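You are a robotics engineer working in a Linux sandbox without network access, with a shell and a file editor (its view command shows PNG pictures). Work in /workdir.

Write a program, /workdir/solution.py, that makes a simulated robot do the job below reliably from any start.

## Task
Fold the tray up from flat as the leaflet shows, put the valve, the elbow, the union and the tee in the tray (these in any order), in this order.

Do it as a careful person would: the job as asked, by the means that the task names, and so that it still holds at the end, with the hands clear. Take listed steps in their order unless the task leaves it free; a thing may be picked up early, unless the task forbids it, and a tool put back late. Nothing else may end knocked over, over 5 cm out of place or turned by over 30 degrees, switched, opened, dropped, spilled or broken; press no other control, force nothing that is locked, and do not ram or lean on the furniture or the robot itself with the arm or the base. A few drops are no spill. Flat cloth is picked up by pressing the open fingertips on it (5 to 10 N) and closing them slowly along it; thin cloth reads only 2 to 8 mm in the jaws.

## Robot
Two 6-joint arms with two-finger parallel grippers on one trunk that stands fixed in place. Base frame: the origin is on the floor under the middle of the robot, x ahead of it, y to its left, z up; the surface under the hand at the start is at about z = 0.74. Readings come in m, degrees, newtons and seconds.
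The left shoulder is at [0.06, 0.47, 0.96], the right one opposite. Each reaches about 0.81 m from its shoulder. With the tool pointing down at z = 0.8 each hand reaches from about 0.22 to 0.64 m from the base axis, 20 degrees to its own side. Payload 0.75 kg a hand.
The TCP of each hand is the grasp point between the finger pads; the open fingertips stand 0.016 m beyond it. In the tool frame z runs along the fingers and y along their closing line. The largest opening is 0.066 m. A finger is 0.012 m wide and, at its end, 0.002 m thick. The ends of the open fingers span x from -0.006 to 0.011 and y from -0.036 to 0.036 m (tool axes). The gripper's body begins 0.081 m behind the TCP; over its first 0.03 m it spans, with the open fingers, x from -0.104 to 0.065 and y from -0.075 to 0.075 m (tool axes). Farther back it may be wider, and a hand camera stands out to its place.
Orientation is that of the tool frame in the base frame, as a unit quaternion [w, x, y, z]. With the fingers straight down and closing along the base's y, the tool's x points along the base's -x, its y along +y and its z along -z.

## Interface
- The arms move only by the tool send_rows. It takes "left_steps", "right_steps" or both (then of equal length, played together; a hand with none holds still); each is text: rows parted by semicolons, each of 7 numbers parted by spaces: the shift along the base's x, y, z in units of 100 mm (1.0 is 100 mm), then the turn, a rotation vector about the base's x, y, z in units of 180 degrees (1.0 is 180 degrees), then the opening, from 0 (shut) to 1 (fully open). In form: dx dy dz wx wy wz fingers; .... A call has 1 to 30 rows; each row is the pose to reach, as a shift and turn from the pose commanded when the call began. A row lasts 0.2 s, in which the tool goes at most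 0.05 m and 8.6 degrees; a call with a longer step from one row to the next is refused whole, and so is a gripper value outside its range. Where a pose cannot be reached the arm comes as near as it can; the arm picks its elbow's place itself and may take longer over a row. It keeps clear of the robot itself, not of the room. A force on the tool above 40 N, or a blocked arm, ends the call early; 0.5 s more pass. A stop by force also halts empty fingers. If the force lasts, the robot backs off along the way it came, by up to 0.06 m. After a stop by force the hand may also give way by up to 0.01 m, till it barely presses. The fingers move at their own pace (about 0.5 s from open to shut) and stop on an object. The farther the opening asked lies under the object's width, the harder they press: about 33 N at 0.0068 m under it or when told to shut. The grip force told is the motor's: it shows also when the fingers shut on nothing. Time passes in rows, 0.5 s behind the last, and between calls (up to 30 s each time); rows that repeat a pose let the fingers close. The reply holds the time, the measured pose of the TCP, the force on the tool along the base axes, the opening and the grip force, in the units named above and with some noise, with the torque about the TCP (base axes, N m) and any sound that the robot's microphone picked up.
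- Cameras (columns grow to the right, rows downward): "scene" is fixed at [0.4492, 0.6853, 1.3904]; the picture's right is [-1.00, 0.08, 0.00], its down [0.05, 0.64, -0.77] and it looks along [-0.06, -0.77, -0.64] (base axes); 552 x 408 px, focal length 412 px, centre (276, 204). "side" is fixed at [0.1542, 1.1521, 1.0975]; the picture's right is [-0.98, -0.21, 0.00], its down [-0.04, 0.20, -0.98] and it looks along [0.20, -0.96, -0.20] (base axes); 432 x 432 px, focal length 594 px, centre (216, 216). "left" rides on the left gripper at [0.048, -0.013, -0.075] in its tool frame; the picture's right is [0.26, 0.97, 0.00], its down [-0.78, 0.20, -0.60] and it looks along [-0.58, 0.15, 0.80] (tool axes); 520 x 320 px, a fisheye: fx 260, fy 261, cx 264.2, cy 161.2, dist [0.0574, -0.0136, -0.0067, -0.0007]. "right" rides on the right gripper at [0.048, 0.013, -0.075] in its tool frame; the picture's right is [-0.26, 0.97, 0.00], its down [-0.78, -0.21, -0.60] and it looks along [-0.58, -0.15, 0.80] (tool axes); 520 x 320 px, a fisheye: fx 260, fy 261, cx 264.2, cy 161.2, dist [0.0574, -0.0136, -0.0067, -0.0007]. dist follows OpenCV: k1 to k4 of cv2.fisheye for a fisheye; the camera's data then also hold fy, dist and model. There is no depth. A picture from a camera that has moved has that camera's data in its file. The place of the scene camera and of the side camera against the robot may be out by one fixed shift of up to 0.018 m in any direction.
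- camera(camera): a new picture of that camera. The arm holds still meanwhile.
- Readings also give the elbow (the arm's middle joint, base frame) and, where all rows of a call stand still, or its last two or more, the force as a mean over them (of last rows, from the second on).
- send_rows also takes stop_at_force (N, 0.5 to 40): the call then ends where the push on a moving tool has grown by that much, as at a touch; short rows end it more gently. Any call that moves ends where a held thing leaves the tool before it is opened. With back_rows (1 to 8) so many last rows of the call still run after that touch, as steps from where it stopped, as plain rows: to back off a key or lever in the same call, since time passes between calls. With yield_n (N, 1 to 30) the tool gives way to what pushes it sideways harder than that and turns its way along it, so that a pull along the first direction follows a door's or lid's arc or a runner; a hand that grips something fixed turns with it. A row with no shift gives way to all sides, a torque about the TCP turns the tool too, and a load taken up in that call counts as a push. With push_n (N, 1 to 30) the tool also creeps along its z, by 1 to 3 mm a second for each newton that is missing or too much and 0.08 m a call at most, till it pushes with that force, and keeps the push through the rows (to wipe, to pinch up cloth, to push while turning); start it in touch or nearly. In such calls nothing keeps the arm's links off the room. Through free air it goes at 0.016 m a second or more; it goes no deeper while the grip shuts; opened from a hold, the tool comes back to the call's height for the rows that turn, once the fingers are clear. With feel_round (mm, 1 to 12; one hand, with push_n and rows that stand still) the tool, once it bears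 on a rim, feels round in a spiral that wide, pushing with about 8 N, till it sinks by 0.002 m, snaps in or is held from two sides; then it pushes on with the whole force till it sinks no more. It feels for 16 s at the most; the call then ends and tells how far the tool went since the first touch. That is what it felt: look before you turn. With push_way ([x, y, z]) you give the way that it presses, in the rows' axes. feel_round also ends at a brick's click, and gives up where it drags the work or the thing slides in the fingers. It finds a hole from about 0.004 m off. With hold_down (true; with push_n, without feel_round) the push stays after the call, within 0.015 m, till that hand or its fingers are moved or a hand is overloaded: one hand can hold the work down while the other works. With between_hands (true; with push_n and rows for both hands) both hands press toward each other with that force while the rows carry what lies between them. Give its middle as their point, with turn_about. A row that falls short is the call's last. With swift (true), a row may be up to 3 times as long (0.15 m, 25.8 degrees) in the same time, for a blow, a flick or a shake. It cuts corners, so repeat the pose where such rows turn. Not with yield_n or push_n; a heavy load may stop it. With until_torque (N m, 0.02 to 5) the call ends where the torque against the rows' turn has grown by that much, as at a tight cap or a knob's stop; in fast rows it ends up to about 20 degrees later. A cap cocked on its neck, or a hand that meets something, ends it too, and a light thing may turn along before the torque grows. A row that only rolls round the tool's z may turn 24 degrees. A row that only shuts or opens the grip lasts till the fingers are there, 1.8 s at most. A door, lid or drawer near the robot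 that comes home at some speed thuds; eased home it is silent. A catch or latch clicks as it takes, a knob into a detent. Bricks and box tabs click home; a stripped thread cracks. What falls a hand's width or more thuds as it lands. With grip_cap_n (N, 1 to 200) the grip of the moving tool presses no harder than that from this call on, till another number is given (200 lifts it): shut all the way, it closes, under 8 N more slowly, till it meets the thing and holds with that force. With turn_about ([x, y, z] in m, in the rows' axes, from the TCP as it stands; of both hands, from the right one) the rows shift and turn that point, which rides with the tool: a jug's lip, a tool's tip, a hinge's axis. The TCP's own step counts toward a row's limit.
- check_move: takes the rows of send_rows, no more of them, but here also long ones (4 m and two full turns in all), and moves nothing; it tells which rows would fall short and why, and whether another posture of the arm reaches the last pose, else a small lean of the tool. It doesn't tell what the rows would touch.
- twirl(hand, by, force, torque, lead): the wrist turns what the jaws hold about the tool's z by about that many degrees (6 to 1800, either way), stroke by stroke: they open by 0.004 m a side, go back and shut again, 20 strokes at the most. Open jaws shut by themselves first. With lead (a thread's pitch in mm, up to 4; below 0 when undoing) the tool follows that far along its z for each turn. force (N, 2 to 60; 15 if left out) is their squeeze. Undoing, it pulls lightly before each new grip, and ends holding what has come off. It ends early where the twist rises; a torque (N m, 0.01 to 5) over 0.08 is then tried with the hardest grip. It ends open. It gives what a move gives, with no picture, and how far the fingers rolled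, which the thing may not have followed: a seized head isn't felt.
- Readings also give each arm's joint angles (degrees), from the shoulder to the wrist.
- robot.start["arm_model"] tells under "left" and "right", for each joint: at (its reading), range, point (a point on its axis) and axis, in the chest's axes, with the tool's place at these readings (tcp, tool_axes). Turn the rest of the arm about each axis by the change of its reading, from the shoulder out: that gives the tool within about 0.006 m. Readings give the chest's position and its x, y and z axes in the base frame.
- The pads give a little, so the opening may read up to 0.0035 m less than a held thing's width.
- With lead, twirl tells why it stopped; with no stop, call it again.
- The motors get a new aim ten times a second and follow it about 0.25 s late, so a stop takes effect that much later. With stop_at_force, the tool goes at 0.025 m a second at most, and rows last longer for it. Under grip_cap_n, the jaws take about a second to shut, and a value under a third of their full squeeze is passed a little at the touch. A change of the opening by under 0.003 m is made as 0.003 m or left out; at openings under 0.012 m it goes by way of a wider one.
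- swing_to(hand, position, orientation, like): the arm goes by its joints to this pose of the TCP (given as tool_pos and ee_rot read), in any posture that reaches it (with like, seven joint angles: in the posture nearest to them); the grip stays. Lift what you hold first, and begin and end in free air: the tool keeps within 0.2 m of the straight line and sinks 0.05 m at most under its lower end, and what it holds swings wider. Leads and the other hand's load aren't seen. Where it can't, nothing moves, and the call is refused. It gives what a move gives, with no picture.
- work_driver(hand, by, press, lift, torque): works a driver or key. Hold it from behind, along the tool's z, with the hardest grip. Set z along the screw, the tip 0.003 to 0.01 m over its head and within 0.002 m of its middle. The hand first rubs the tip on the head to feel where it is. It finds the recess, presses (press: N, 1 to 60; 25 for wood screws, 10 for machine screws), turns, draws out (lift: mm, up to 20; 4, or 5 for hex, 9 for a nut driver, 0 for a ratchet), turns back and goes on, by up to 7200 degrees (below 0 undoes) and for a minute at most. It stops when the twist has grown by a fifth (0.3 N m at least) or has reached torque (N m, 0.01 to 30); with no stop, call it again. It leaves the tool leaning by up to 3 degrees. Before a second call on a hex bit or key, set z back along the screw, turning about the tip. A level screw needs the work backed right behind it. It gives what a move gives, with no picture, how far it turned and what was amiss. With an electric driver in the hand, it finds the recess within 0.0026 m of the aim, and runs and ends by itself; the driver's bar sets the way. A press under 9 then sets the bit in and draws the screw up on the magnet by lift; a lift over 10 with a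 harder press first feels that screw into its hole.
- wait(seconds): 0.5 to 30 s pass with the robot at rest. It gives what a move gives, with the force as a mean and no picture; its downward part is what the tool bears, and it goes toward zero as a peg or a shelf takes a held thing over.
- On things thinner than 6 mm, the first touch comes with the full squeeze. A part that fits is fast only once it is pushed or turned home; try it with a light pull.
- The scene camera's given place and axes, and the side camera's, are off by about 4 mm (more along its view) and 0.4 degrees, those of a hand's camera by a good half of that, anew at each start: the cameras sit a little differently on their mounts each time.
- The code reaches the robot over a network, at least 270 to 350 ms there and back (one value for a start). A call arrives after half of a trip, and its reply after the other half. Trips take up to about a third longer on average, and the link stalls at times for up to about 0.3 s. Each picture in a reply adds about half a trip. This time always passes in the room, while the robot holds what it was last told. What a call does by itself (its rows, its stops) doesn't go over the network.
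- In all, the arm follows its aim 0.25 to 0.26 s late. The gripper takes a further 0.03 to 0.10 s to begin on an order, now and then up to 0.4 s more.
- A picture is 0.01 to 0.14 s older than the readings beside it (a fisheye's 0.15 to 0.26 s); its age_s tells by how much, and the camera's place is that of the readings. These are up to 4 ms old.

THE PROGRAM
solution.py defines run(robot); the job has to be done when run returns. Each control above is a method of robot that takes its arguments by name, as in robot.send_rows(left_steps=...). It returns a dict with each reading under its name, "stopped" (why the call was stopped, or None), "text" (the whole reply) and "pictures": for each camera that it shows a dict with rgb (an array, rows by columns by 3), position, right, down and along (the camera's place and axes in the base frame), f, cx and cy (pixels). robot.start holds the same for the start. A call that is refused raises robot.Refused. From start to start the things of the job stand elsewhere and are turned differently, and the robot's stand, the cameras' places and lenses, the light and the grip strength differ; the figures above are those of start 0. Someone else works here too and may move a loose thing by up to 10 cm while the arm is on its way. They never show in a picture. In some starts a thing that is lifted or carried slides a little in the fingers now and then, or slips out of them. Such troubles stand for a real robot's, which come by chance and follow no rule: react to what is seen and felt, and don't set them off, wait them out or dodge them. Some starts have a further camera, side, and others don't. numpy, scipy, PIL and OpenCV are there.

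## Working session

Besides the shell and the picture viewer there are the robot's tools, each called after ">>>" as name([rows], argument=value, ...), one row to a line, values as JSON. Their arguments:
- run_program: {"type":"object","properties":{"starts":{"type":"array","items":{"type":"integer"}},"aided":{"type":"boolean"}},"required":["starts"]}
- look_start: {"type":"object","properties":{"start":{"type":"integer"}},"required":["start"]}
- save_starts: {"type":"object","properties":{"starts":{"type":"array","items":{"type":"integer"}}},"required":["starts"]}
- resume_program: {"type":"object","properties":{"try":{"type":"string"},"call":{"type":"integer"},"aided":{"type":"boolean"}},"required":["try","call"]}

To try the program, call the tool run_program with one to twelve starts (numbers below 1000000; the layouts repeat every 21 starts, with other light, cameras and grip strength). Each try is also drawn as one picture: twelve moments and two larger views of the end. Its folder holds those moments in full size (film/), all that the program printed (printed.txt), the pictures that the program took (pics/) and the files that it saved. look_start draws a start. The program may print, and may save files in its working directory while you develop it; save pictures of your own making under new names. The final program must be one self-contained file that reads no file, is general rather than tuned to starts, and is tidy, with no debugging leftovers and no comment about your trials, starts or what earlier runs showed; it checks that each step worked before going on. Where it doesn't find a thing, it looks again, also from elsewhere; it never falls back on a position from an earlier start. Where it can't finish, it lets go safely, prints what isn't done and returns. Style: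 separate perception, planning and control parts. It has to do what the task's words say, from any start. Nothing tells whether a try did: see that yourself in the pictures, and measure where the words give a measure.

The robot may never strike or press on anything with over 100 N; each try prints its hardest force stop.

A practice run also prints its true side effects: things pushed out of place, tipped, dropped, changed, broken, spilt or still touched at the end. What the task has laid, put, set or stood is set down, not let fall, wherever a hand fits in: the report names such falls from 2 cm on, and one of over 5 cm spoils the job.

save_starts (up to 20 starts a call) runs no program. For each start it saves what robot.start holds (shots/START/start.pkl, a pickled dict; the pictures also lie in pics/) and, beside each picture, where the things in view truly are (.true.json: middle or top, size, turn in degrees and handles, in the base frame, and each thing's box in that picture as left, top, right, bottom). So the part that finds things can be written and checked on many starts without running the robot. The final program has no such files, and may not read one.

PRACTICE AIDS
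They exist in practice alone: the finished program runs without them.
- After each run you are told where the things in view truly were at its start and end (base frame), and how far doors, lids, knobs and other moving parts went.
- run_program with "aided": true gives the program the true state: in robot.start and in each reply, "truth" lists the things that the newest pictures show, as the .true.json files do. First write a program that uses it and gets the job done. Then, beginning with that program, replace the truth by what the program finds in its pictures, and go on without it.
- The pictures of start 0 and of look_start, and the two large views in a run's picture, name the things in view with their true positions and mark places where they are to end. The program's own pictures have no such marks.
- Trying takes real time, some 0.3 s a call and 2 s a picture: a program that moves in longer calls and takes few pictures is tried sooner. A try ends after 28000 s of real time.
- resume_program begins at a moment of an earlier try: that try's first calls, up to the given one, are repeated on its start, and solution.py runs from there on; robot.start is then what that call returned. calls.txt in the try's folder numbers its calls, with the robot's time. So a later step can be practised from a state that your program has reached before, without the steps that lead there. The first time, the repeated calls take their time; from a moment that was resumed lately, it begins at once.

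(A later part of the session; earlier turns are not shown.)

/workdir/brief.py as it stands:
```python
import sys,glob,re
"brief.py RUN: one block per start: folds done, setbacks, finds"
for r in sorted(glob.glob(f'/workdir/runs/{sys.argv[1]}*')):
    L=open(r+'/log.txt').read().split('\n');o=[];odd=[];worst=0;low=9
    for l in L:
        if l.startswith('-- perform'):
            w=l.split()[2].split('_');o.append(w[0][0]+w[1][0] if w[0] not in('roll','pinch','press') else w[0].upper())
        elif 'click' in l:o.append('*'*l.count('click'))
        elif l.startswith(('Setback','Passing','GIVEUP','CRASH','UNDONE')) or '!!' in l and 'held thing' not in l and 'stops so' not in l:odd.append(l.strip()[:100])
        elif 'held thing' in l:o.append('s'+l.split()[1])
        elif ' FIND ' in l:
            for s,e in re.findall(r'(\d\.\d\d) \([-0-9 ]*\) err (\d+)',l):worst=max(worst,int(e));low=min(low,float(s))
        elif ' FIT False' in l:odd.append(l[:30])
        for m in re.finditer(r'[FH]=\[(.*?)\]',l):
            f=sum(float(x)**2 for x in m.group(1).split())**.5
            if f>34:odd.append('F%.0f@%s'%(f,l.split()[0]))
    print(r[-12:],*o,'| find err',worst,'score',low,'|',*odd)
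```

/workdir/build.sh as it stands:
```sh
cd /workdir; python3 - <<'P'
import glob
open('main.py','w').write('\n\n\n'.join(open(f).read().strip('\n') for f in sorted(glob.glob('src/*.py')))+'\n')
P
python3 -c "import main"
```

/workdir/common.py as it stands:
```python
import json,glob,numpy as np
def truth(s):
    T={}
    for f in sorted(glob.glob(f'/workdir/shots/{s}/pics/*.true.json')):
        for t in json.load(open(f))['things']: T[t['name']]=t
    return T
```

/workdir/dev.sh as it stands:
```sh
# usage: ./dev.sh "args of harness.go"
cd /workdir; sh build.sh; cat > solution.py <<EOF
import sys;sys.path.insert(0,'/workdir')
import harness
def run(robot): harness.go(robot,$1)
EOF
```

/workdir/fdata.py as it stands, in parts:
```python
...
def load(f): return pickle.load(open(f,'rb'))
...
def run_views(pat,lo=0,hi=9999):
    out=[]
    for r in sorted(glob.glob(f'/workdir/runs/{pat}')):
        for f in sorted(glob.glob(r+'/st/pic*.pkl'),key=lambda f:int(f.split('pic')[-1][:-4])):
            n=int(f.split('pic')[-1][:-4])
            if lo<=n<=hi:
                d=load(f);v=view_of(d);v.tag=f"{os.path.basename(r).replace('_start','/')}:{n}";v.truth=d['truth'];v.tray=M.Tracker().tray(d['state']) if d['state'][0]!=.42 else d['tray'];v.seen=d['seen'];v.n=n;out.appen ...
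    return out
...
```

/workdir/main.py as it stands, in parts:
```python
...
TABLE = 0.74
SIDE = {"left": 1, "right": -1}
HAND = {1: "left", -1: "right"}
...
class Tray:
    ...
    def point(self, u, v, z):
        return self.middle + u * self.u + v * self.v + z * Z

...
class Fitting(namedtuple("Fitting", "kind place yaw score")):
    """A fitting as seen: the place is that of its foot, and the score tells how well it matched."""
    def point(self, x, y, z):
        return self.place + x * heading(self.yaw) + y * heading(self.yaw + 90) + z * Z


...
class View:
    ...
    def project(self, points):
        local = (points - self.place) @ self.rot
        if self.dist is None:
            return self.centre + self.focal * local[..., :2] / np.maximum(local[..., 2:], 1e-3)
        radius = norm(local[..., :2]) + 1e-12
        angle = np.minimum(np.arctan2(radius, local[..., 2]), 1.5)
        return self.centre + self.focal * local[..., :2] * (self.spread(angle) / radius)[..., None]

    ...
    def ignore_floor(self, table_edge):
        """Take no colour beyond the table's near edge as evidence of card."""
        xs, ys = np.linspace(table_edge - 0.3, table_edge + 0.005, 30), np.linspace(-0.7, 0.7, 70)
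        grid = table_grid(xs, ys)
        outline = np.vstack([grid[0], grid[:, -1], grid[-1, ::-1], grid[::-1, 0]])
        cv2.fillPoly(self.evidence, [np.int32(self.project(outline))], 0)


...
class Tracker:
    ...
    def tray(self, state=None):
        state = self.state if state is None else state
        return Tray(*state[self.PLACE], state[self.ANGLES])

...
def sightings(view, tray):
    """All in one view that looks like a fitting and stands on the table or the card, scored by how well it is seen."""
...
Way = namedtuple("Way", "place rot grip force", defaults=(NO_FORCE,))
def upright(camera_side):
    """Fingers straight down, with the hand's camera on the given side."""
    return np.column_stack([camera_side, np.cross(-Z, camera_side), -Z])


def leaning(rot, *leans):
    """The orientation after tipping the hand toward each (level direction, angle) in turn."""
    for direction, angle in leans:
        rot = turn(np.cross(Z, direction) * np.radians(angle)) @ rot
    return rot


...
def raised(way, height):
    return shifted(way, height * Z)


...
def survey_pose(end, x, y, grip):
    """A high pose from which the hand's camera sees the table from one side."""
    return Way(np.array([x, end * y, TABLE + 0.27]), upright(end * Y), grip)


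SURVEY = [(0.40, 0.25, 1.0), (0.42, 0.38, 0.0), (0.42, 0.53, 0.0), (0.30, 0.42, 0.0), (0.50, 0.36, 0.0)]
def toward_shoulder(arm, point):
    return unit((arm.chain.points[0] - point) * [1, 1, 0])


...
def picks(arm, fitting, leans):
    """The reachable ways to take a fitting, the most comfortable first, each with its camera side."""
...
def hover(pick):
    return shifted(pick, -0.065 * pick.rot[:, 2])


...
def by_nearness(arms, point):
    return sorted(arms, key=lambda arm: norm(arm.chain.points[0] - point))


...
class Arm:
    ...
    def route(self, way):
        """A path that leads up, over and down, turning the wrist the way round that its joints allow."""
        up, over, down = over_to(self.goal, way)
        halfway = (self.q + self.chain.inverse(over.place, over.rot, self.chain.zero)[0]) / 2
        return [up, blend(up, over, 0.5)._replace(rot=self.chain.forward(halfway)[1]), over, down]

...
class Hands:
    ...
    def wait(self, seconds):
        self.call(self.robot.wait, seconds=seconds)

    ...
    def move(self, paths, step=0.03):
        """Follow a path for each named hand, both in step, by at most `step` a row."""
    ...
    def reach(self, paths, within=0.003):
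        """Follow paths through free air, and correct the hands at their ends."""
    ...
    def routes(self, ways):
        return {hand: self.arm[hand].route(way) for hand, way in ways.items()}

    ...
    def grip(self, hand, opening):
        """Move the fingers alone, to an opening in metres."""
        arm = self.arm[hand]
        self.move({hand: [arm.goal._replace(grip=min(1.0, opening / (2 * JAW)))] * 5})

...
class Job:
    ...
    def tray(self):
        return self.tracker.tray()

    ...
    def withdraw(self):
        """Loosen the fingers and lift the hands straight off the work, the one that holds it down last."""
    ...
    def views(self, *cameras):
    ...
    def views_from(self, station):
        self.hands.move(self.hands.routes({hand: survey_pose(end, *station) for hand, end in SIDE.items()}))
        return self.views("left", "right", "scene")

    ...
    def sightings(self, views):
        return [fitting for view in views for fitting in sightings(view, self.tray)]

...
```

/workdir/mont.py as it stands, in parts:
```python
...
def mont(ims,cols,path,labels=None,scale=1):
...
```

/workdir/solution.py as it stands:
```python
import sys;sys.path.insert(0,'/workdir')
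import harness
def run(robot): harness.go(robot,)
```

>>> run_program(starts=[99,100,101,102,103,104], aided=true)

```text
start 99: the program ran to its end; ended at 1055 s after 412 calls; force stops 0; side effects: none; picture: runs/067_start99/film.png
truly, at the start (base frame, m): tray middle [0.412, 0.031, 0.741], turned -102.0 degrees; valve middle [0.31, 0.335, 0.763], turned -121.0 degrees; tray inside top [0.416, 0.03, 0.743], turned -102.0 degrees; elbow middle [0.349, -0.275, 0.752], turned 46.0 degrees; union middle [0.571, 0.056, 0.761], turned 147.0 degrees; tee middle [0.562, -0.31, 0.752], turned -40.0 degrees; tray right inner wall middle [0.37, -0.166, 0.741], turned to 0.0 degrees (shut 90.0, open 0.0); tray right wall top middle [0.377, -0.135, 0.741], turned to 0.0 degrees (shut 90.0, open 0.0); tray right back ear middle [0.481, -0.124, 0.741], turned to 0.0 degrees (shut 90.0, open 0.0); tray right outer wall middle [0.383, -0.103, 0.741], turned to 0.0 degrees (shut 90.0, open 0.0); tray front wall middle [0.314, 0.052, 0.741], turned to 0.0 degrees (shut 90.0, open 0.0); tray left front ear middle [0.344, 0.186, 0.741], turned to 0.0 degrees (shut 90.0, open 0.0); tray left outer wall middle [0.441, 0.166, 0.741], turned to 0.0 degrees (shut 90.0, open 0.0); tray right front ear middle [0.286, -0.082, 0.741], turned to 0.0 degrees (shut 90.0, open 0.0); tray left wall top middle [0.448, 0.197, 0.741], turned to 0.0 degrees (shut 90.0, open 0.0); tray left inner wall middle [0.454, 0.228, 0.741], turned to 0.0 degrees (shut 90.0, open 0.0)
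truly, at the end (base frame, m): tray middle [0.401, 0.003, 0.741], turned -71.0 degrees; valve middle [0.414, 0.051, 0.766], turned -161.0 degrees; tray inside top [0.405, 0.004, 0.743], turned -71.0 degrees; elbow middle [0.458, -0.027, 0.755], turned 21.0 degrees; union middle [0.349, 0.032, 0.764], turned 158.0 degrees; tee middle [0.392, -0.046, 0.755], turned 20.0 degrees; tray left wall top middle [0.367, 0.102, 0.8], turned to 89.5 degrees (shut 90.0, open 0.0); tray right wall top middle [0.434, -0.097, 0.8], turned to 80.7 degrees (shut 90.0, open 0.0); tray left outer wall middle [0.366, 0.105, 0.771], turned to 89.5 degrees (shut 90.0, open 0.0); tray right outer wall middle [0.436, -0.1, 0.771], turned to 89.6 degrees (shut 90.0, open 0.0); tray right inner wall middle [0.433, -0.093, 0.772], turned to 98.5 degrees (shut 90.0, open 0.0); tray left inner wall middle [0.368, 0.099, 0.771], turned to 89.8 degrees (shut 90.0, open 0.0); tray left back ear middle [0.405, 0.115, 0.77], turned to 89.6 degrees (shut 90.0, open 0.0); tray right front ear middle [0.397, -0.11, 0.77], turned to 89.6 degrees (shut 90.0, open 0.0); tray left front ear middle [0.33, 0.09, 0.77], turned to 89.6 degrees (shut 90.0, open 0.0); tray right back ear middle [0.472, -0.084, 0.77], turned to 89.6 degrees (shut 90.0, open 0.0)
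truly, parts that move: tray right inner wall turns from 90 (shut) to 0 (open) degrees: 0 at the start, -0.1 to 109.4 on the way, 98.5 at the end; tray right wall top turns from 90 (shut) to 0 (open) degrees: 0 at the start, -1 to 98.5 on the way, 80.7 at the end; tray right back ear turns from 90 (shut) to 0 (open) degrees: 0 at the start, -72.5 to 134.1 on the way, 89.6 at the end; tray right outer wall turns from 90 (shut) to 0 (open) degrees: 0 at the start, 0 to 90.4 on the way, 89.6 at the end; tray front wall turns from 90 (shut) to 0 (open) degrees: 0 at the start, 0 to 158.2 on the way, 89.4 at the end; tray left front ear turns from 90 (shut) to 0 (open) degrees: 0 at the start, -69.5 to 136.3 on the way, 89.6 at the end; tray left outer wall turns from 90 (shut) to 0 (open) degrees: 0 at the start, 0 to 92 on the way, 89.5 at the end; tray right front ear turns from 90 (shut) to 0 (open) degrees: 0 at the start, -69.5 to 127.4 on the way, 89.6 at the end

start 100: the program ran to its end; ended at 1038 s after 424 calls; force stops 0; side effects: none; picture: runs/067_start100/film.png
truly, at the start (base frame, m): tray middle [0.483, 0.057, 0.741], turned 99.0 degrees; valve middle [0.587, 0.277, 0.763], turned -88.0 degrees; tray inside top [0.479, 0.057, 0.743], turned 99.0 degrees; elbow middle [0.39, -0.263, 0.752], turned 51.0 degrees; union middle [0.457, 0.322, 0.761], turned 34.0 degrees; tee middle [0.521, -0.244, 0.752], turned 56.0 degrees; tray left back ear middle [0.406, -0.094, 0.741], turned to 0.0 degrees (shut 90.0, open 0.0); tray right back ear middle [0.364, 0.177, 0.741], turned to 0.0 degrees (shut 90.0, open 0.0); tray back wall middle [0.383, 0.042, 0.741], turned to 0.0 degrees (shut 90.0, open 0.0); tray right outer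 wall middle [0.462, 0.193, 0.741], turned to 0.0 degrees (shut 90.0, open 0.0); tray right wall top middle [0.457, 0.225, 0.741], turned to 0.0 degrees (shut 90.0, open 0.0); tray right inner wall middle [0.452, 0.256, 0.741], turned to 0.0 degrees (shut 90.0, open 0.0); tray left wall top middle [0.509, -0.111, 0.741], turned to 0.0 degrees (shut 90.0, open 0.0); tray left outer wall middle [0.504, -0.079, 0.741], turned to 0.0 degrees (shut 90.0, open 0.0); tray left inner wall middle [0.514, -0.142, 0.741], turned to 0.0 degrees (shut 90.0, open 0.0); tray right front ear middle [0.56, 0.208, 0.741], turned to 0.0 degrees (shut 90.0, open 0.0)
truly, at the end (base frame, m): tray middle [0.424, 0.008, 0.741], turned 102.0 degrees; valve middle [0.452, 0.06, 0.766], turned 12.0 degrees; tray inside top [0.42, 0.007, 0.743], turned 102.0 degrees; elbow middle [0.47, -0.028, 0.755], turned 100.0 degrees; union middle [0.383, 0.042, 0.764], turned 58.0 degrees; tee middle [0.406, -0.043, 0.755], turned 10.0 degrees; tray right wall top middle [0.402, 0.111, 0.8], turned to 87.7 degrees (shut 90.0, open 0.0); tray left wall top middle [0.445, -0.095, 0.8], turned to 89.7 degrees (shut 90.0, open 0.0); tray right outer wall middle [0.402, 0.114, 0.771], turned to 89.5 degrees (shut 90.0, open 0.0); tray right inner wall middle [0.403, 0.107, 0.771], turned to 91.6 degrees (shut 90.0, open 0.0); tray left outer wall middle [0.446, -0.098, 0.771], turned to 89.5 degrees (shut 90.0, open 0.0); tray right front ear middle [0.441, 0.119, 0.77], turned to 89.6 degrees (shut 90.0, open 0.0); tray left inner wall middle [0.445, -0.091, 0.771], turned to 89.6 degrees (shut 90.0, open 0.0); tray right back ear middle [0.364, 0.103, 0.77], turned to 89.6 degrees (shut 90.0, open 0.0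); tray left front ear middle [0.484, -0.087, 0.77], turned to 89.6 degrees (shut 90.0, open 0.0); tray left back ear middle [0.407, -0.103, 0.77], turned to 89.6 degrees (shut 90.0, open 0.0)
truly, parts that move: tray left back ear turns from 90 (shut) to 0 (open) degrees: 0 at the start, -68.3 to 134.9 on the way, 89.6 at the end; tray right back ear turns from 90 (shut) to 0 (open) degrees: 0 at the start, -68.3 to 129.7 on the way, 89.6 at the end; tray back wall turns from 90 (shut) to 0 (open) degrees: 0 at the start, 0 to 157.9 on the way, 89.4 at the end; tray right outer wall turns from 90 (shut) to 0 (open) degrees: 0 at the start, 0 to 90.9 on the way, 89.5 at the end; tray right wall top turns from 90 (shut) to 0 (open) degrees: 0 at the start, -0.8 to 98.1 on the way, 87.7 at the end; tray right inner wall turns from 90 (shut) to 0 (open) degrees: 0 at the start, -0.3 to 110 on the way, 91.6 at the end; tray left wall top turns from 90 (shut) to 0 (open) degrees: 0 at the start, 0 to 99.4 on the way, 89.7 at the end; tray left outer wall turns from 90 (shut) to 0 (open) degrees: 0 at the start, 0 to 90.4 on the way, 89.5 at the end

start 101: the program ran to its end; ended at 985 s after 395 calls; force stops 0; side effects: none; picture: runs/067_start101/film.png
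truly, at the start (base frame, m): tray middle [0.391, 0.021, 0.741], turned -140.0 degrees; valve middle [0.539, 0.38, 0.763], turned -24.0 degrees; tray inside top [0.393, 0.018, 0.743], turned -140.0 degrees; elbow middle [0.604, -0.142, 0.752], turned 99.0 degrees; union middle [0.359, 0.438, 0.761], turned 34.0 degrees; tee middle [0.319, -0.213, 0.752], turned 22.0 degrees; tray left front ear middle [0.433, 0.185, 0.741], turned to 0.0 degrees (shut 90.0, open 0.0); tray left wall top middle [0.522, 0.13, 0.741], turned to 0.0 degrees (shut 90.0, open 0.0); tray left inner wall middle [0.546, 0.15, 0.741], turned to 0.0 degrees (shut 90.0, open 0.0); tray left outer wall middle [0.497, 0.109, 0.741], turned to 0.0 degrees (shut 90.0, open 0.0); tray front wall middle [0.327, 0.099, 0.741], turned to 0.0 degrees (shut 90.0, open 0.0); tray right outer wall middle [0.285, -0.066, 0.741], turned to 0.0 degrees (shut 90.0, open 0.0); tray right wall top middle [0.26, -0.087, 0.741], turned to 0.0 degrees (shut 90.0, open 0.0); tray left back ear middle [0.56, 0.032, 0.741], turned to 0.0 degrees (shut 90.0, open 0.0); tray right inner wall middle [0.235, -0.107, 0.741], turned to 0.0 degrees (shut 90.0, open 0.0); tray right front ear middle [0.222, 0.011, 0.741], turned to 0.0 degrees (shut 90.0, open 0.0)
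truly, at the end (base frame, m): tray middle [0.415, 0.011, 0.741], turned -77.0 degrees; valve middle [0.441, 0.056, 0.766], turned 12.0 degrees; tray inside top [0.419, 0.012, 0.743], turned -77.0 degrees; elbow middle [0.461, -0.021, 0.755], turned 102.0 degrees; union middle [0.365, 0.041, 0.764], turned 56.0 degrees; tee middle [0.398, -0.036, 0.755], turned 13.0 degrees; tray left wall top middle [0.392, 0.113, 0.799], turned to 90.8 degrees (shut 90.0, open 0.0); tray right wall top middle [0.439, -0.092, 0.8], turned to 90.2 degrees (shut 90.0, open 0.0); tray left outer wall middle [0.391, 0.117, 0.771], turned to 89.5 degrees (shut 90.0, open 0.0); tray right outer wall middle [0.439, -0.095, 0.771], turned to 89.5 degrees (shut 90.0, open 0.0); tray left inner wall middle [0.393, 0.11, 0.771], turned to 88.5 degrees (shut 90.0, open 0.0); tray right inner wall middle [0.438, -0.088, 0.771], turned to 89.1 degrees (shut 90.0, open 0.0); tray left back ear middle [0.43, 0.122, 0.77], turned to 89.6 degrees (shut 90.0, open 0.0); tray left front ear middle [0.353, 0.104, 0.77], turned to 89.6 degrees (shut 90.0, open 0.0); tray right front ear middle [0.4, -0.101, 0.77], turned to 89.6 degrees (shut 90.0, open 0.0); tray right back ear middle [0.477, -0.083, 0.77], turned to 89.6 degrees (shut 90.0, open 0.0)
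truly, parts that move: tray left front ear turns from 90 (shut) to 0 (open) degrees: 0 at the start, -69.8 to 133.7 on the way, 89.6 at the end; tray left wall top turns from 90 (shut) to 0 (open) degrees: 0 at the start, -0.5 to 98.2 on the way, 90.8 at the end; tray left inner wall turns from 90 (shut) to 0 (open) degrees: 0 at the start, 0 to 109.5 on the way, 88.5 at the end; tray left outer wall turns from 90 (shut) to 0 (open) degrees: 0 at the start, 0 to 91.2 on the way, 89.5 at the end; tray front wall turns from 90 (shut) to 0 (open) degrees: 0 at the start, 0 to 158.4 on the way, 89.4 at the end; tray right outer wall turns from 90 (shut) to 0 (open) degrees: 0 at the start, 0 to 90.4 on the way, 89.5 at the end; tray right wall top turns from 90 (shut) to 0 (open) degrees: 0 at the start, -0.6 to 99.2 on the way, 90.2 at the end; tray left back ear turns from 90 (shut) to 0 (open) degrees: 0 at the start, -72.5 to 136.2 on the way, 89.6 at the end

start 102: the program ran to its end; ended at 948 s after 381 calls; force stops 0; side effects: none; picture: runs/067_start102/film.png
truly, at the start (base frame, m): tray middle [0.445, 0.061, 0.741], turned 122.0 degrees; valve middle [0.5, 0.339, 0.763], turned -4.0 degrees; tray inside top [0.442, 0.059, 0.743], turned 122.0 degrees; elbow middle [0.302, -0.181, 0.752], turned 168.0 degrees; union middle [0.495, 0.548, 0.761], turned 46.0 degrees; tee middle [0.579, -0.199, 0.752], turned 50.0 degrees; tray back wall middle [0.36, 0.007, 0.741], turned to 0.0 degrees (shut 90.0, open 0.0); tray right wall top middle [0.354, 0.204, 0.741], turned to 0.0 degrees (shut 90.0, open 0.0); tray right inner wall middle [0.337, 0.231, 0.741], turned to 0.0 degrees (shut 90.0, open 0.0); tray right outer wall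 middle [0.372, 0.177, 0.741], turned to 0.0 degrees (shut 90.0, open 0.0); tray right front ear middle [0.456, 0.23, 0.741], turned to 0.0 degrees (shut 90.0, open 0.0); tray left back ear middle [0.435, -0.108, 0.741], turned to 0.0 degrees (shut 90.0, open 0.0); tray right back ear middle [0.288, 0.124, 0.741], turned to 0.0 degrees (shut 90.0, open 0.0); tray front wall middle [0.53, 0.115, 0.741], turned to 0.0 degrees (shut 90.0, open 0.0); tray left outer wall middle [0.519, -0.055, 0.741], turned to 0.0 degrees (shut 90.0, open 0.0); tray left wall top middle [0.536, -0.083, 0.741], turned to 0.0 degrees (shut 90.0, open 0.0)
truly, at the end (base frame, m): tray middle [0.43, 0.01, 0.741], turned 109.0 degrees; valve middle [0.448, 0.059, 0.766], turned 17.0 degrees; tray inside top [0.426, 0.008, 0.743], turned 109.0 degrees; elbow middle [0.475, -0.014, 0.755], turned -153.0 degrees; union middle [0.383, 0.037, 0.764], turned 65.0 degrees; tee middle [0.416, -0.038, 0.755], turned 19.0 degrees; tray right wall top middle [0.395, 0.109, 0.799], turned to 90.6 degrees (shut 90.0, open 0.0); tray left wall top middle [0.464, -0.09, 0.799], turned to 90.5 degrees (shut 90.0, open 0.0); tray right outer wall middle [0.394, 0.112, 0.771], turned to 89.5 degrees (shut 90.0, open 0.0); tray left outer wall middle [0.465, -0.093, 0.771], turned to 89.5 degrees (shut 90.0, open 0.0); tray right inner wall middle [0.397, 0.106, 0.771], turned to 88.7 degrees (shut 90.0, open 0.0); tray right front ear middle [0.433, 0.122, 0.77], turned to 89.6 degrees (shut 90.0, open 0.0); tray left inner wall middle [0.463, -0.086, 0.771], turned to 88.8 degrees (shut 90.0, open 0.0); tray right back ear middle [0.358, 0.096, 0.77], turned to 89.6 degrees (shut 90.0, open 0.0); tray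 left front ear middle [0.501, -0.077, 0.77], turned to 89.6 degrees (shut 90.0, open 0.0); tray left back ear middle [0.427, -0.102, 0.77], turned to 89.6 degrees (shut 90.0, open 0.0)
truly, parts that move: tray back wall turns from 90 (shut) to 0 (open) degrees: 0 at the start, 0 to 158.4 on the way, 89.4 at the end; tray right wall top turns from 90 (shut) to 0 (open) degrees: 0 at the start, -0.3 to 98.9 on the way, 90.6 at the end; tray right inner wall turns from 90 (shut) to 0 (open) degrees: 0 at the start, -0.2 to 109.6 on the way, 88.7 at the end; tray right outer wall turns from 90 (shut) to 0 (open) degrees: 0 at the start, 0 to 91.8 on the way, 89.5 at the end; tray right front ear turns from 90 (shut) to 0 (open) degrees: 0 at the start, -73.2 to 129.9 on the way, 89.6 at the end; tray left back ear turns from 90 (shut) to 0 (open) degrees: 0 at the start, -70.1 to 136.9 on the way, 89.6 at the end; tray right back ear turns from 90 (shut) to 0 (open) degrees: 0 at the start, -70.1 to 136.6 on the way, 89.6 at the end; tray front wall turns from 90 (shut) to 0 (open) degrees: 0 at the start, 0 to 159.4 on the way, 89.4 at the end

start 103: the program ran to its end; ended at 1083 s after 452 calls; force stops 0; side effects: none; picture: runs/067_start103/film.png
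truly, at the start (base frame, m): tray middle [0.323, -0.021, 0.741], turned -74.0 degrees; valve middle [0.391, 0.271, 0.763], turned -125.0 degrees; tray inside top [0.326, -0.02, 0.743], turned -74.0 degrees; elbow middle [0.377, -0.303, 0.752], turned -112.0 degrees; union middle [0.312, 0.264, 0.761], turned 11.0 degrees; tee middle [0.289, -0.319, 0.752], turned 22.0 degrees; tray left back ear middle [0.381, 0.138, 0.741], turned to 0.0 degrees (shut 90.0, open 0.0); tray left outer wall middle [0.285, 0.111, 0.741], turned to 0.0 degrees (shut 90.0, open 0.0); tray left wall top middle [0.276, 0.142, 0.741], turned to 0.0 degrees (shut 90.0, open 0.0); tray left inner wall middle [0.267, 0.173, 0.741], turned to 0.0 degrees (shut 90.0, open 0.0); tray right outer wall middle [0.36, -0.154, 0.741], turned to 0.0 degrees (shut 90.0, open 0.0); tray right front ear middle [0.265, -0.18, 0.741], turned to 0.0 degrees (shut 90.0, open 0.0); tray right wall top middle [0.369, -0.185, 0.741], turned to 0.0 degrees (shut 90.0, open 0.0); tray back wall middle [0.419, 0.006, 0.741], turned to 0.0 degrees (shut 90.0, open 0.0); tray right inner wall middle [0.378, -0.215, 0.741], turned to 0.0 degrees (shut 90.0, open 0.0); tray left front ear middle [0.19, 0.083, 0.741], turned to 0.0 degrees (shut 90.0, open 0.0)
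truly, at the end (base frame, m): tray middle [0.405, -0.001, 0.741], turned -68.0 degrees; valve middle [0.423, 0.053, 0.766], turned -159.0 degrees; tray inside top [0.409, 0.001, 0.743], turned -68.0 degrees; elbow middle [0.461, -0.027, 0.755], turned -70.0 degrees; union middle [0.352, 0.025, 0.764], turned 25.0 degrees; tee middle [0.404, -0.051, 0.755], turned 20.0 degrees; tray left wall top middle [0.366, 0.097, 0.8], turned to 87.4 degrees (shut 90.0, open 0.0); tray right wall top middle [0.444, -0.098, 0.8], turned to 88.8 degrees (shut 90.0, open 0.0); tray left outer wall middle [0.365, 0.1, 0.771], turned to 89.5 degrees (shut 90.0, open 0.0); tray left inner wall middle [0.367, 0.093, 0.771], turned to 91.9 degrees (shut 90.0, open 0.0); tray right outer wall middle [0.445, -0.102, 0.771], turned to 89.5 degrees (shut 90.0, open 0.0); tray left back ear middle [0.403, 0.112, 0.77], turned to 89.6 degrees (shut 90.0, open 0.0); tray right inner wall middle [0.443, -0.095, 0.771], turned to 90.5 degrees (shut 90.0, open 0.0); tray left front ear middle [0.329, 0.082, 0.77], turned to 89.6 degrees (shut 90.0, open 0.0); tray right back ear middle [0.481, -0.084, 0.77], turned to 89.6 degrees (shut 90.0, open 0.0); tray right front ear middle [0.407, -0.113, 0.77], turned to 89.6 degrees (shut 90.0, open 0.0)
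truly, parts that move: tray left back ear turns from 90 (shut) to 0 (open) degrees: 0 at the start, -69.6 to 127.2 on the way, 89.6 at the end; tray left outer wall turns from 90 (shut) to 0 (open) degrees: 0 at the start, 0 to 91.6 on the way, 89.5 at the end; tray left wall top turns from 90 (shut) to 0 (open) degrees: 0 at the start, 0 to 98.2 on the way, 87.4 at the end; tray left inner wall turns from 90 (shut) to 0 (open) degrees: 0 at the start, -0.3 to 109.5 on the way, 91.9 at the end; tray right outer wall turns from 90 (shut) to 0 (open) degrees: 0 at the start, 0 to 90.4 on the way, 89.5 at the end; tray right front ear turns from 90 (shut) to 0 (open) degrees: 0 at the start, -73 to 128.7 on the way, 89.6 at the end; tray right wall top turns from 90 (shut) to 0 (open) degrees: 0 at the start, 0 to 99.1 on the way, 88.8 at the end; tray back wall turns from 90 (shut) to 0 (open) degrees: 0 at the start, 0 to 158.4 on the way, 89.4 at the end

start 104: the program ran to its end; ended at 5177 s after 2570 calls; force stops 0; side effects: none; picture: runs/067_start104/film.png
truly, at the start (base frame, m): tray middle [0.417, -0.125, 0.741], turned -118.0 degrees; valve middle [0.681, 0.194, 0.763], turned 83.0 degrees; tray inside top [0.42, -0.127, 0.743], turned -118.0 degrees; elbow middle [0.367, -0.497, 0.752], turned -118.0 degrees; union middle [0.302, 0.216, 0.761], turned 16.0 degrees; tee middle [0.447, -0.361, 0.752], turned -20.0 degrees; tray left front ear middle [0.393, 0.042, 0.741], turned to 0.0 degrees (shut 90.0, open 0.0); tray front wall middle [0.328, -0.078, 0.741], turned to 0.0 degrees (shut 90.0, open 0.0); tray left outer wall middle [0.481, -0.004, 0.741], turned to 0.0 degrees (shut 90.0, open 0.0); tray left wall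 top middle [0.496, 0.025, 0.741], turned to 0.0 degrees (shut 90.0, open 0.0); tray left inner wall middle [0.511, 0.053, 0.741], turned to 0.0 degrees (shut 90.0, open 0.0); tray right back ear middle [0.441, -0.293, 0.741], turned to 0.0 degrees (shut 90.0, open 0.0); tray right wall top middle [0.337, -0.275, 0.741], turned to 0.0 degrees (shut 90.0, open 0.0); tray right outer wall middle [0.353, -0.247, 0.741], turned to 0.0 degrees (shut 90.0, open 0.0); tray right inner wall middle [0.323, -0.304, 0.741], turned to 0.0 degrees (shut 90.0, open 0.0); tray right front ear middle [0.265, -0.2, 0.741], turned to 0.0 degrees (shut 90.0, open 0.0)
truly, at the end (base frame, m): tray middle [0.407, 0.0, 0.741], turned -74.0 degrees; valve middle [0.425, 0.053, 0.766], turned -162.0 degrees; tray inside top [0.411, 0.001, 0.743], turned -74.0 degrees; elbow middle [0.461, -0.032, 0.755], turned -76.0 degrees; union middle [0.257, 0.206, 0.761], turned -173.0 degrees; tee middle [0.391, -0.05, 0.755], turned 17.0 degrees; tray right wall top middle [0.436, -0.101, 0.8], turned to 89.5 degrees (shut 90.0, open 0.0); tray left wall top middle [0.377, 0.101, 0.8], turned to 80.3 degrees (shut 90.0, open 0.0); tray right outer wall middle [0.437, -0.104, 0.771], turned to 89.5 degrees (shut 90.0, open 0.0); tray left outer wall middle [0.376, 0.104, 0.771], turned to 89.6 degrees (shut 90.0, open 0.0); tray right inner wall middle [0.435, -0.097, 0.771], turned to 89.7 degrees (shut 90.0, open 0.0); tray left inner wall middle [0.378, 0.097, 0.772], turned to 98.9 degrees (shut 90.0, open 0.0); tray right front ear middle [0.398, -0.112, 0.77], turned to 89.6 degrees (shut 90.0, open 0.0); tray left front ear middle [0.339, 0.089, 0.77], turned to 89.6 degrees (shut 90.0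, open 0.0); tray right back ear middle [0.474, -0.09, 0.77], turned to 89.6 degrees (shut 90.0, open 0.0); tray left back ear middle [0.415, 0.112, 0.77], turned to 89.6 degrees (shut 90.0, open 0.0)
truly, parts that move: tray left front ear turns from 90 (shut) to 0 (open) degrees: 0 at the start, -70.5 to 137 on the way, 89.6 at the end; tray front wall turns from 90 (shut) to 0 (open) degrees: 0 at the start, 0 to 158.5 on the way, 89.4 at the end; tray left outer wall turns from 90 (shut) to 0 (open) degrees: 0 at the start, 0 to 90.9 on the way, 89.6 at the end; tray left wall top turns from 90 (shut) to 0 (open) degrees: 0 at the start, 0 to 98.4 on the way, 80.3 at the end; tray left inner wall turns from 90 (shut) to 0 (open) degrees: 0 at the start, -0.5 to 109.5 on the way, 98.9 at the end; tray right back ear turns from 90 (shut) to 0 (open) degrees: 0 at the start, -72.1 to 135.9 on the way, 89.6 at the end; tray right wall top turns from 90 (shut) to 0 (open) degrees: 0 at the start, -1 to 98.6 on the way, 89.5 at the end; tray right outer wall turns from 90 (shut) to 0 (open) degrees: 0 at the start, 0 to 90.4 on the way, 89.5 at the end
```

```bash
cd /workdir; python3 brief.py 067
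```

```text
067_start100 cw cw rw rw fe fe fe fe cf rf ROLL PRESS ** cf rf ROLL s299 PRESS ** | find err 9 score 0.51 | UNDONE 0
067_start101 cw cw rw rw fe fe fe fe cf rf ROLL PRESS ** cf rf ROLL PRESS ** s294 | find err 7 score 0.53 | UNDONE 0
067_start102 cw cw rw rw fe fe fe fe cf rf ROLL s208 PRESS ** cf rf ROLL s265 PRESS ** | find err 7 score 0.41 | UNDONE 0
067_start103 cw cw rw rw fe fe fe fe cf rf ROLL ** PRESS cf rf ROLL ** PRESS | find err 11 score 0.28 | UNDONE 0
067_start104 s22 cw cw rw rw fe fe fe fe cf s911 cf rf ROLL s953 ** PRESS cf rf ROLL ** PRESS s1039 | find err 664 score 0.1 | Setback: the union is seen in ever new places. Setback: the union is seen in ever new places. Passing over: the union stays in the way. Setback: the union is seen in ever new places. Setback: the union is seen in ever new places. Setback: the union is seen in ever new places. Passing over: the union stays in the way. Setback: the union is seen in ever new places. Setback: the union is seen in ever new places. Setback: the union is seen in ever new places. Setback: the union is seen in ever new places. Setback: the union is seen in ever new places. Passing over: the union could not be put into the tray. Setback: the union is seen in ever new places. Setback: the union is not to be seen. Setback: the union is seen in ever new places. Setback: the union is seen in ever new places. Setback: the union is seen in ever new places. Passing over: the union could not be put into the tray. UNDONE 1
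/067_start99 cw cw cw rw rw fe fe fe fe cf rf ROLL PRESS ** cf rf ROLL PRESS ** | find err 21 score 0.23 | UNDONE 0
```

```bash
cd /workdir
python3 sum.py 067_start104 | grep -v FIT | cut -c1-140 | head -24; ls runs/067_start104/pics | head -40 | tr '\n' ' '; cat fv.py | head -30
```

```text
#### /workdir/runs/067_start104
[6]    (417 -125 -28.1) W 0 0 E 0 0 0 0 L 0 0 0 R 0 0 0 
[14] FIND union 0.91 6/0; tee 0.85 1/-1; elbow 0.78 3/-2; valve 0.76 6/-2;
table edge 0.2240000000000001
[17] FIND union 0.96 3/0;
   !! 22 stopped in row 4 (left hand): the held thing left the tool
[47] FIND union 0.57 39/0 TILT90;
[70] FIND union 0.61 40/0 TILT90;
[93] FIND union 0.60 39/0 TILT90;
[116] FIND union 0.62 40/0 TILT90;
[139] FIND union 0.55 40/0 TILT90;
[162] FIND union 0.63 39/0 TILT90;
Setback: the union is seen in ever new places.
[173]    (417 -125 -28.1) W 0 0 E 0 0 0 0 L 0 0 0 R 0 0 0 
[181] FIND union 0.10 567/0 TILT90;
[185] FIND union 0.10 567/0 TILT90;
[189] FIND union 0.10 567/0 TILT90;
[193] FIND union 0.50 39/0 TILT90;
[216] FIND union 0.63 39/0 TILT90;
[240] FIND union 0.57 40/0 TILT90;
[251] FIND union 0.11 565/0 TILT90;
[255] FIND union 0.11 565/0 TILT90;
[259] FIND union 0.11 565/0 TILT90;
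[263] FIND union 0.53 39/0 TILT90;
000_left.json 000_left.png 000_right.json 000_right.png 000_scene.json 000_scene.png 000_side.json 000_side.png 005_left.json 005_left.png 006_right.json 006_right.png 007_scene.json 007_scene.png 009_left.json 009_left.png 010_right.json 010_right.png 012_scene.json 012_scene.png 014_left.json 014_left.png 015_right.json 015_right.png 016_scene.json 016_scene.png 020_left.json 020_left.png 036_left.json 036_left.png 037_right.json 037_right.png 038_scene.json 038_scene.png 041_left.json 041_left.png 042_right.json 042_right.png 043_scene.json 043_scene.png import sys
from fdata import *;from mont import mont
V=[v for a in sys.argv[1:] for p,n in [a.split(':')] for v in run_views(p,int(n),int(n))];ims=[]
for v in V:
    m=np.uint8(np.dstack([v.metal['copper'],v.metal['brass'],v.metal['steel']]))*255
    ims+=[v.rgb,m];print(v.tag,[(f.kind,np.round(f.place[:2]*1e3).tolist(),round(float(f.score),2)) for f in M.sightings(v,v.tray)])
mont(ims,2,'/tmp/a.png')
```

```bash
cd /workdir; cat fdata.py; ls runs/067_start104/st | grep pic | sed 's/pic//;s/.pkl//' | sort -n | head -50 | tr '\n' ' '; python3 - <<'E'
import pickle
d=pickle.load(open('/workdir/runs/067_start104/st/pic31.pkl','rb')) if 0 else None
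import glob,re
ns=sorted(int(re.findall(r'pic(\d+)',f)[0]) for f in glob.glob('/workdir/runs/067_start104/st/pic*.pkl'))
last=None
for n in ns:
    t=pickle.load(open(f'/workdir/runs/067_start104/st/pic{n}.pkl','rb'))['truth']['union'];k=(t['centre'],t['tilt'],t['yaw'])
    if k!=last:print(n,k);last=k
E
```

```text
import pickle,glob,json,os,numpy as np,cv2
import main as M
from common import truth
class FakeArm: pass
def view_of(d):
    v=M.View(d['cam'],d['pic']);v.mount=d.get('mount')
    if 'state' in d:
        t=M.Tracker();t.state=d['state'];t.aim(v)
    v.learn_colours();return v
def load(f): return pickle.load(open(f,'rb'))
KINDS=('valve','union','elbow','tee')
def shot_views(s):
    st=pickle.load(open(f'/workdir/shots/{s}/start.pkl','rb'));out=[]
    for c in ('scene','left','right'):
        v=M.View(c,st['pictures'][c]);v.learn_colours();v.tag=f's{s}{c[0]}';v.truth=truth(s);t=v.truth['tray'];v.tray=M.Tray(*t['centre'][:2],t['yaw']-90)
        v.seen=[t['name'] for t in json.load(open(f'/workdir/shots/{s}/pics/000_{c}.true.json'))['things']];out.append(v)
    return out
def run_views(pat,lo=0,hi=9999):
    out=[]
    for r in sorted(glob.glob(f'/workdir/runs/{pat}')):
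        for f in sorted(glob.glob(r+'/st/pic*.pkl'),key=lambda f:int(f.split('pic')[-1][:-4])):
            n=int(f.split('pic')[-1][:-4])
            if lo<=n<=hi:
                d=load(f);v=view_of(d);v.tag=f"{os.path.basename(r).replace('_start','/')}:{n}";v.truth=d['truth'];v.tray=M.Tracker().tray(d['state']) if d['state'][0]!=.42 else d['tray'];v.seen=d['seen'];v.n=n;out.append(v)
    return out
def plan(v,c,h,half=0.05,res=0.001):
    a=np.arange(-half,half,res);px=v.project(M.table_grid(c[0]+a,c[1]+a,h)).astype(np.float32)
    return cv2.remap(v.rgb,px[...,0],px[...,1],cv2.INTER_LINEAR)
4 5 6 8 9 10 12 13 14 17 29 30 31 33 34 35 37 38 39 41 42 43 45 46 47 50 52 53 54 56 57 58 60 61 62 64 65 66 68 69 70 73 75 76 77 79 80 81 83 84 4 ([0.302, 0.216, 0.761], 0, 16.0)
29 ([0.257, 0.206, 0.761], 90, -173.0)
```

```bash
cd /workdir; python3 - <<'E'
from fdata import *;from mont import mont
ims=[];lab=[]
for n in (29,33,47,50):
    v=run_views('067_start104',n,n)[0];v.ignore_floor(0.224)
    c=np.array(v.truth['union']['centre']);p=v.project(c).astype(int)
    print(v.tag,v.name,p,[(f.kind,np.round(f.place[:2]*1e3).tolist(),round(float(f.score),2)) for f in M.sightings(v,v.tray)])
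    ims.append(v.rgb);lab.append(str(n))
mont(ims,2,'/workdir/v/a.png',lab)
E
```

```text
067/104:29 left [146  42] [('valve', [686.0, 198.0], 0.74), ('elbow', [364.0, -500.0], 0.1), ('elbow', [446.0, -368.0], 0.29), ('tee', [446.0, -360.0], 0.34)]
067/104:33 left [130 125] []
067/104:47 scene [159 153] [('elbow', [364.0, -494.0], 0.55), ('elbow', [456.0, -360.0], 0.37), ('tee', [370.0, -486.0], 0.12), ('tee', [446.0, -356.0], 0.57)]
067/104:50 left [206  46] [('union', [264.0, 216.0], 0.17), ('union', [322.0, 94.0], 0.12)]
```

View /workdir/v/a.png

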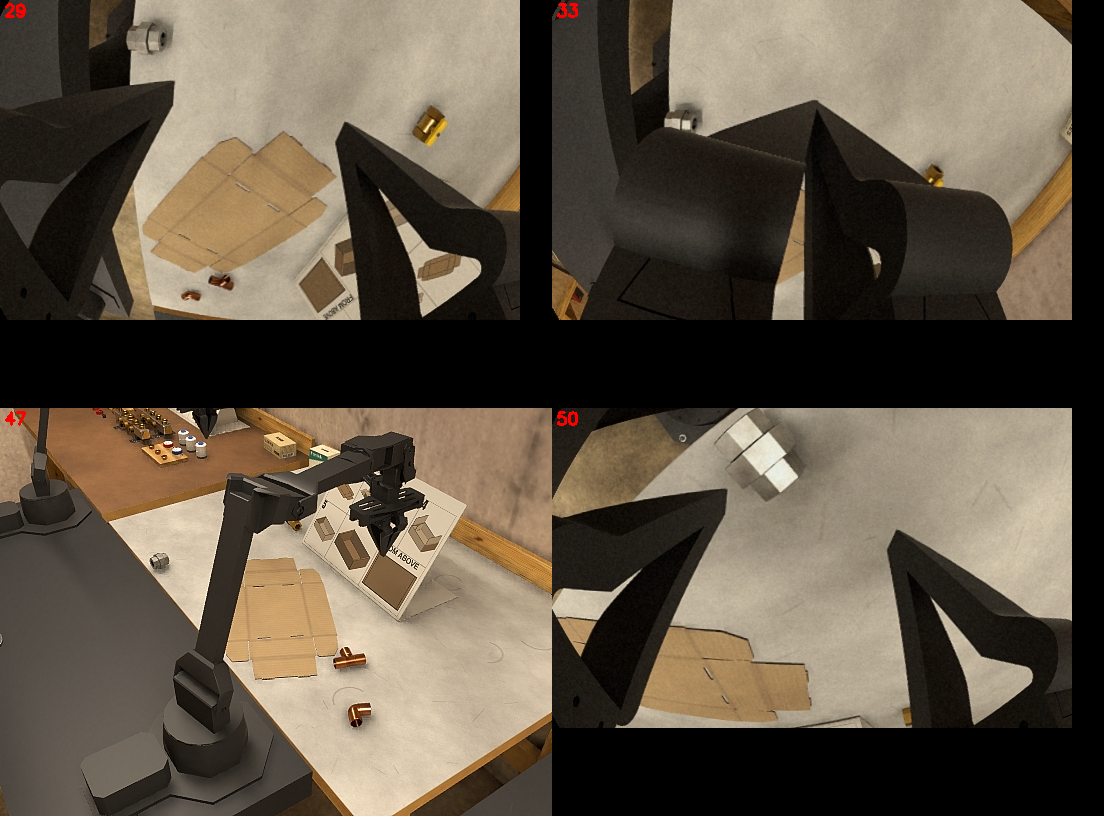

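```bash
cd /workdir; cat > exp.py <<'E'
import numpy as np,cv2,main as M
from main import *
def true(P,kind):
    t=P.truth[kind];return Fitting(kind,np.r_[t['centre'][:2],TABLE],t['yaw'],1)
def grasp(job,f):
    for arm in by_nearness(job.hands.arm.values(),f.place):
        for pick,_ in picks(arm,f,(0,12,24,33)):return arm,pick
def drops(job,P):
    H=job.hands;rng=np.random.default_rng(int(job.tray.yaw*100)%1000)
    for n,kind in enumerate(['union','valve','union','valve','union','valve','union']):
      try:
        f=true(P,kind);g=grasp(job,f)
        if not g or P.truth[kind]['centre'][2]<0.73:continue
        arm,pick=g;h=arm.name;idle=HAND[-SIDE[h]]
        H.move(H.routes({idle:survey_pose(SIDE[idle],*SURVEY[1])}));H.reach(H.routes({h:hover(pick)}));job.views(h)
        H.move({h:[pick]},0.012);H.grip(h,0);print('>>',kind,'tilt',P.truth[kind]['tilt'],'held %.0f'%(arm.opening*1e3))
        if n==6:H.grip(h,0.066);H.move({h:[hover(pick)]});continue
        spot=job.tray.point(SIDE[h]*0.05,0,0) if n==4 else np.array([0.42+rng.uniform(-.04,.04),SIDE[h]*(0.36 if kind=='union' else 0.47),TABLE])
        back=toward_shoulder(arm,spot);rot=leaning(upright(back),(back,45),(np.cross(Z,back),rng.uniform(-15,15)))
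        if P.truth[kind]['tilt']>45:rot=upright(back)
        H.move({h:[raised(arm.goal,0.09)]});H.move({h:arm.route(Way(spot+0.085*Z,rot,0.0))});H.grip(h,0.066);H.wait(2)
        for s in SURVEY[:3] if n%2 else ():job.views_from(s)
        job.views(h,'scene');print('   ',kind,P.truth[kind]['centre'],P.truth[kind]['tilt'])
      except Trouble as e:print('Setback',e);job.withdraw()
E
sh dev.sh "last=0,verbose=False,extra=__import__('exp').drops"
```

```text
(no output)
```

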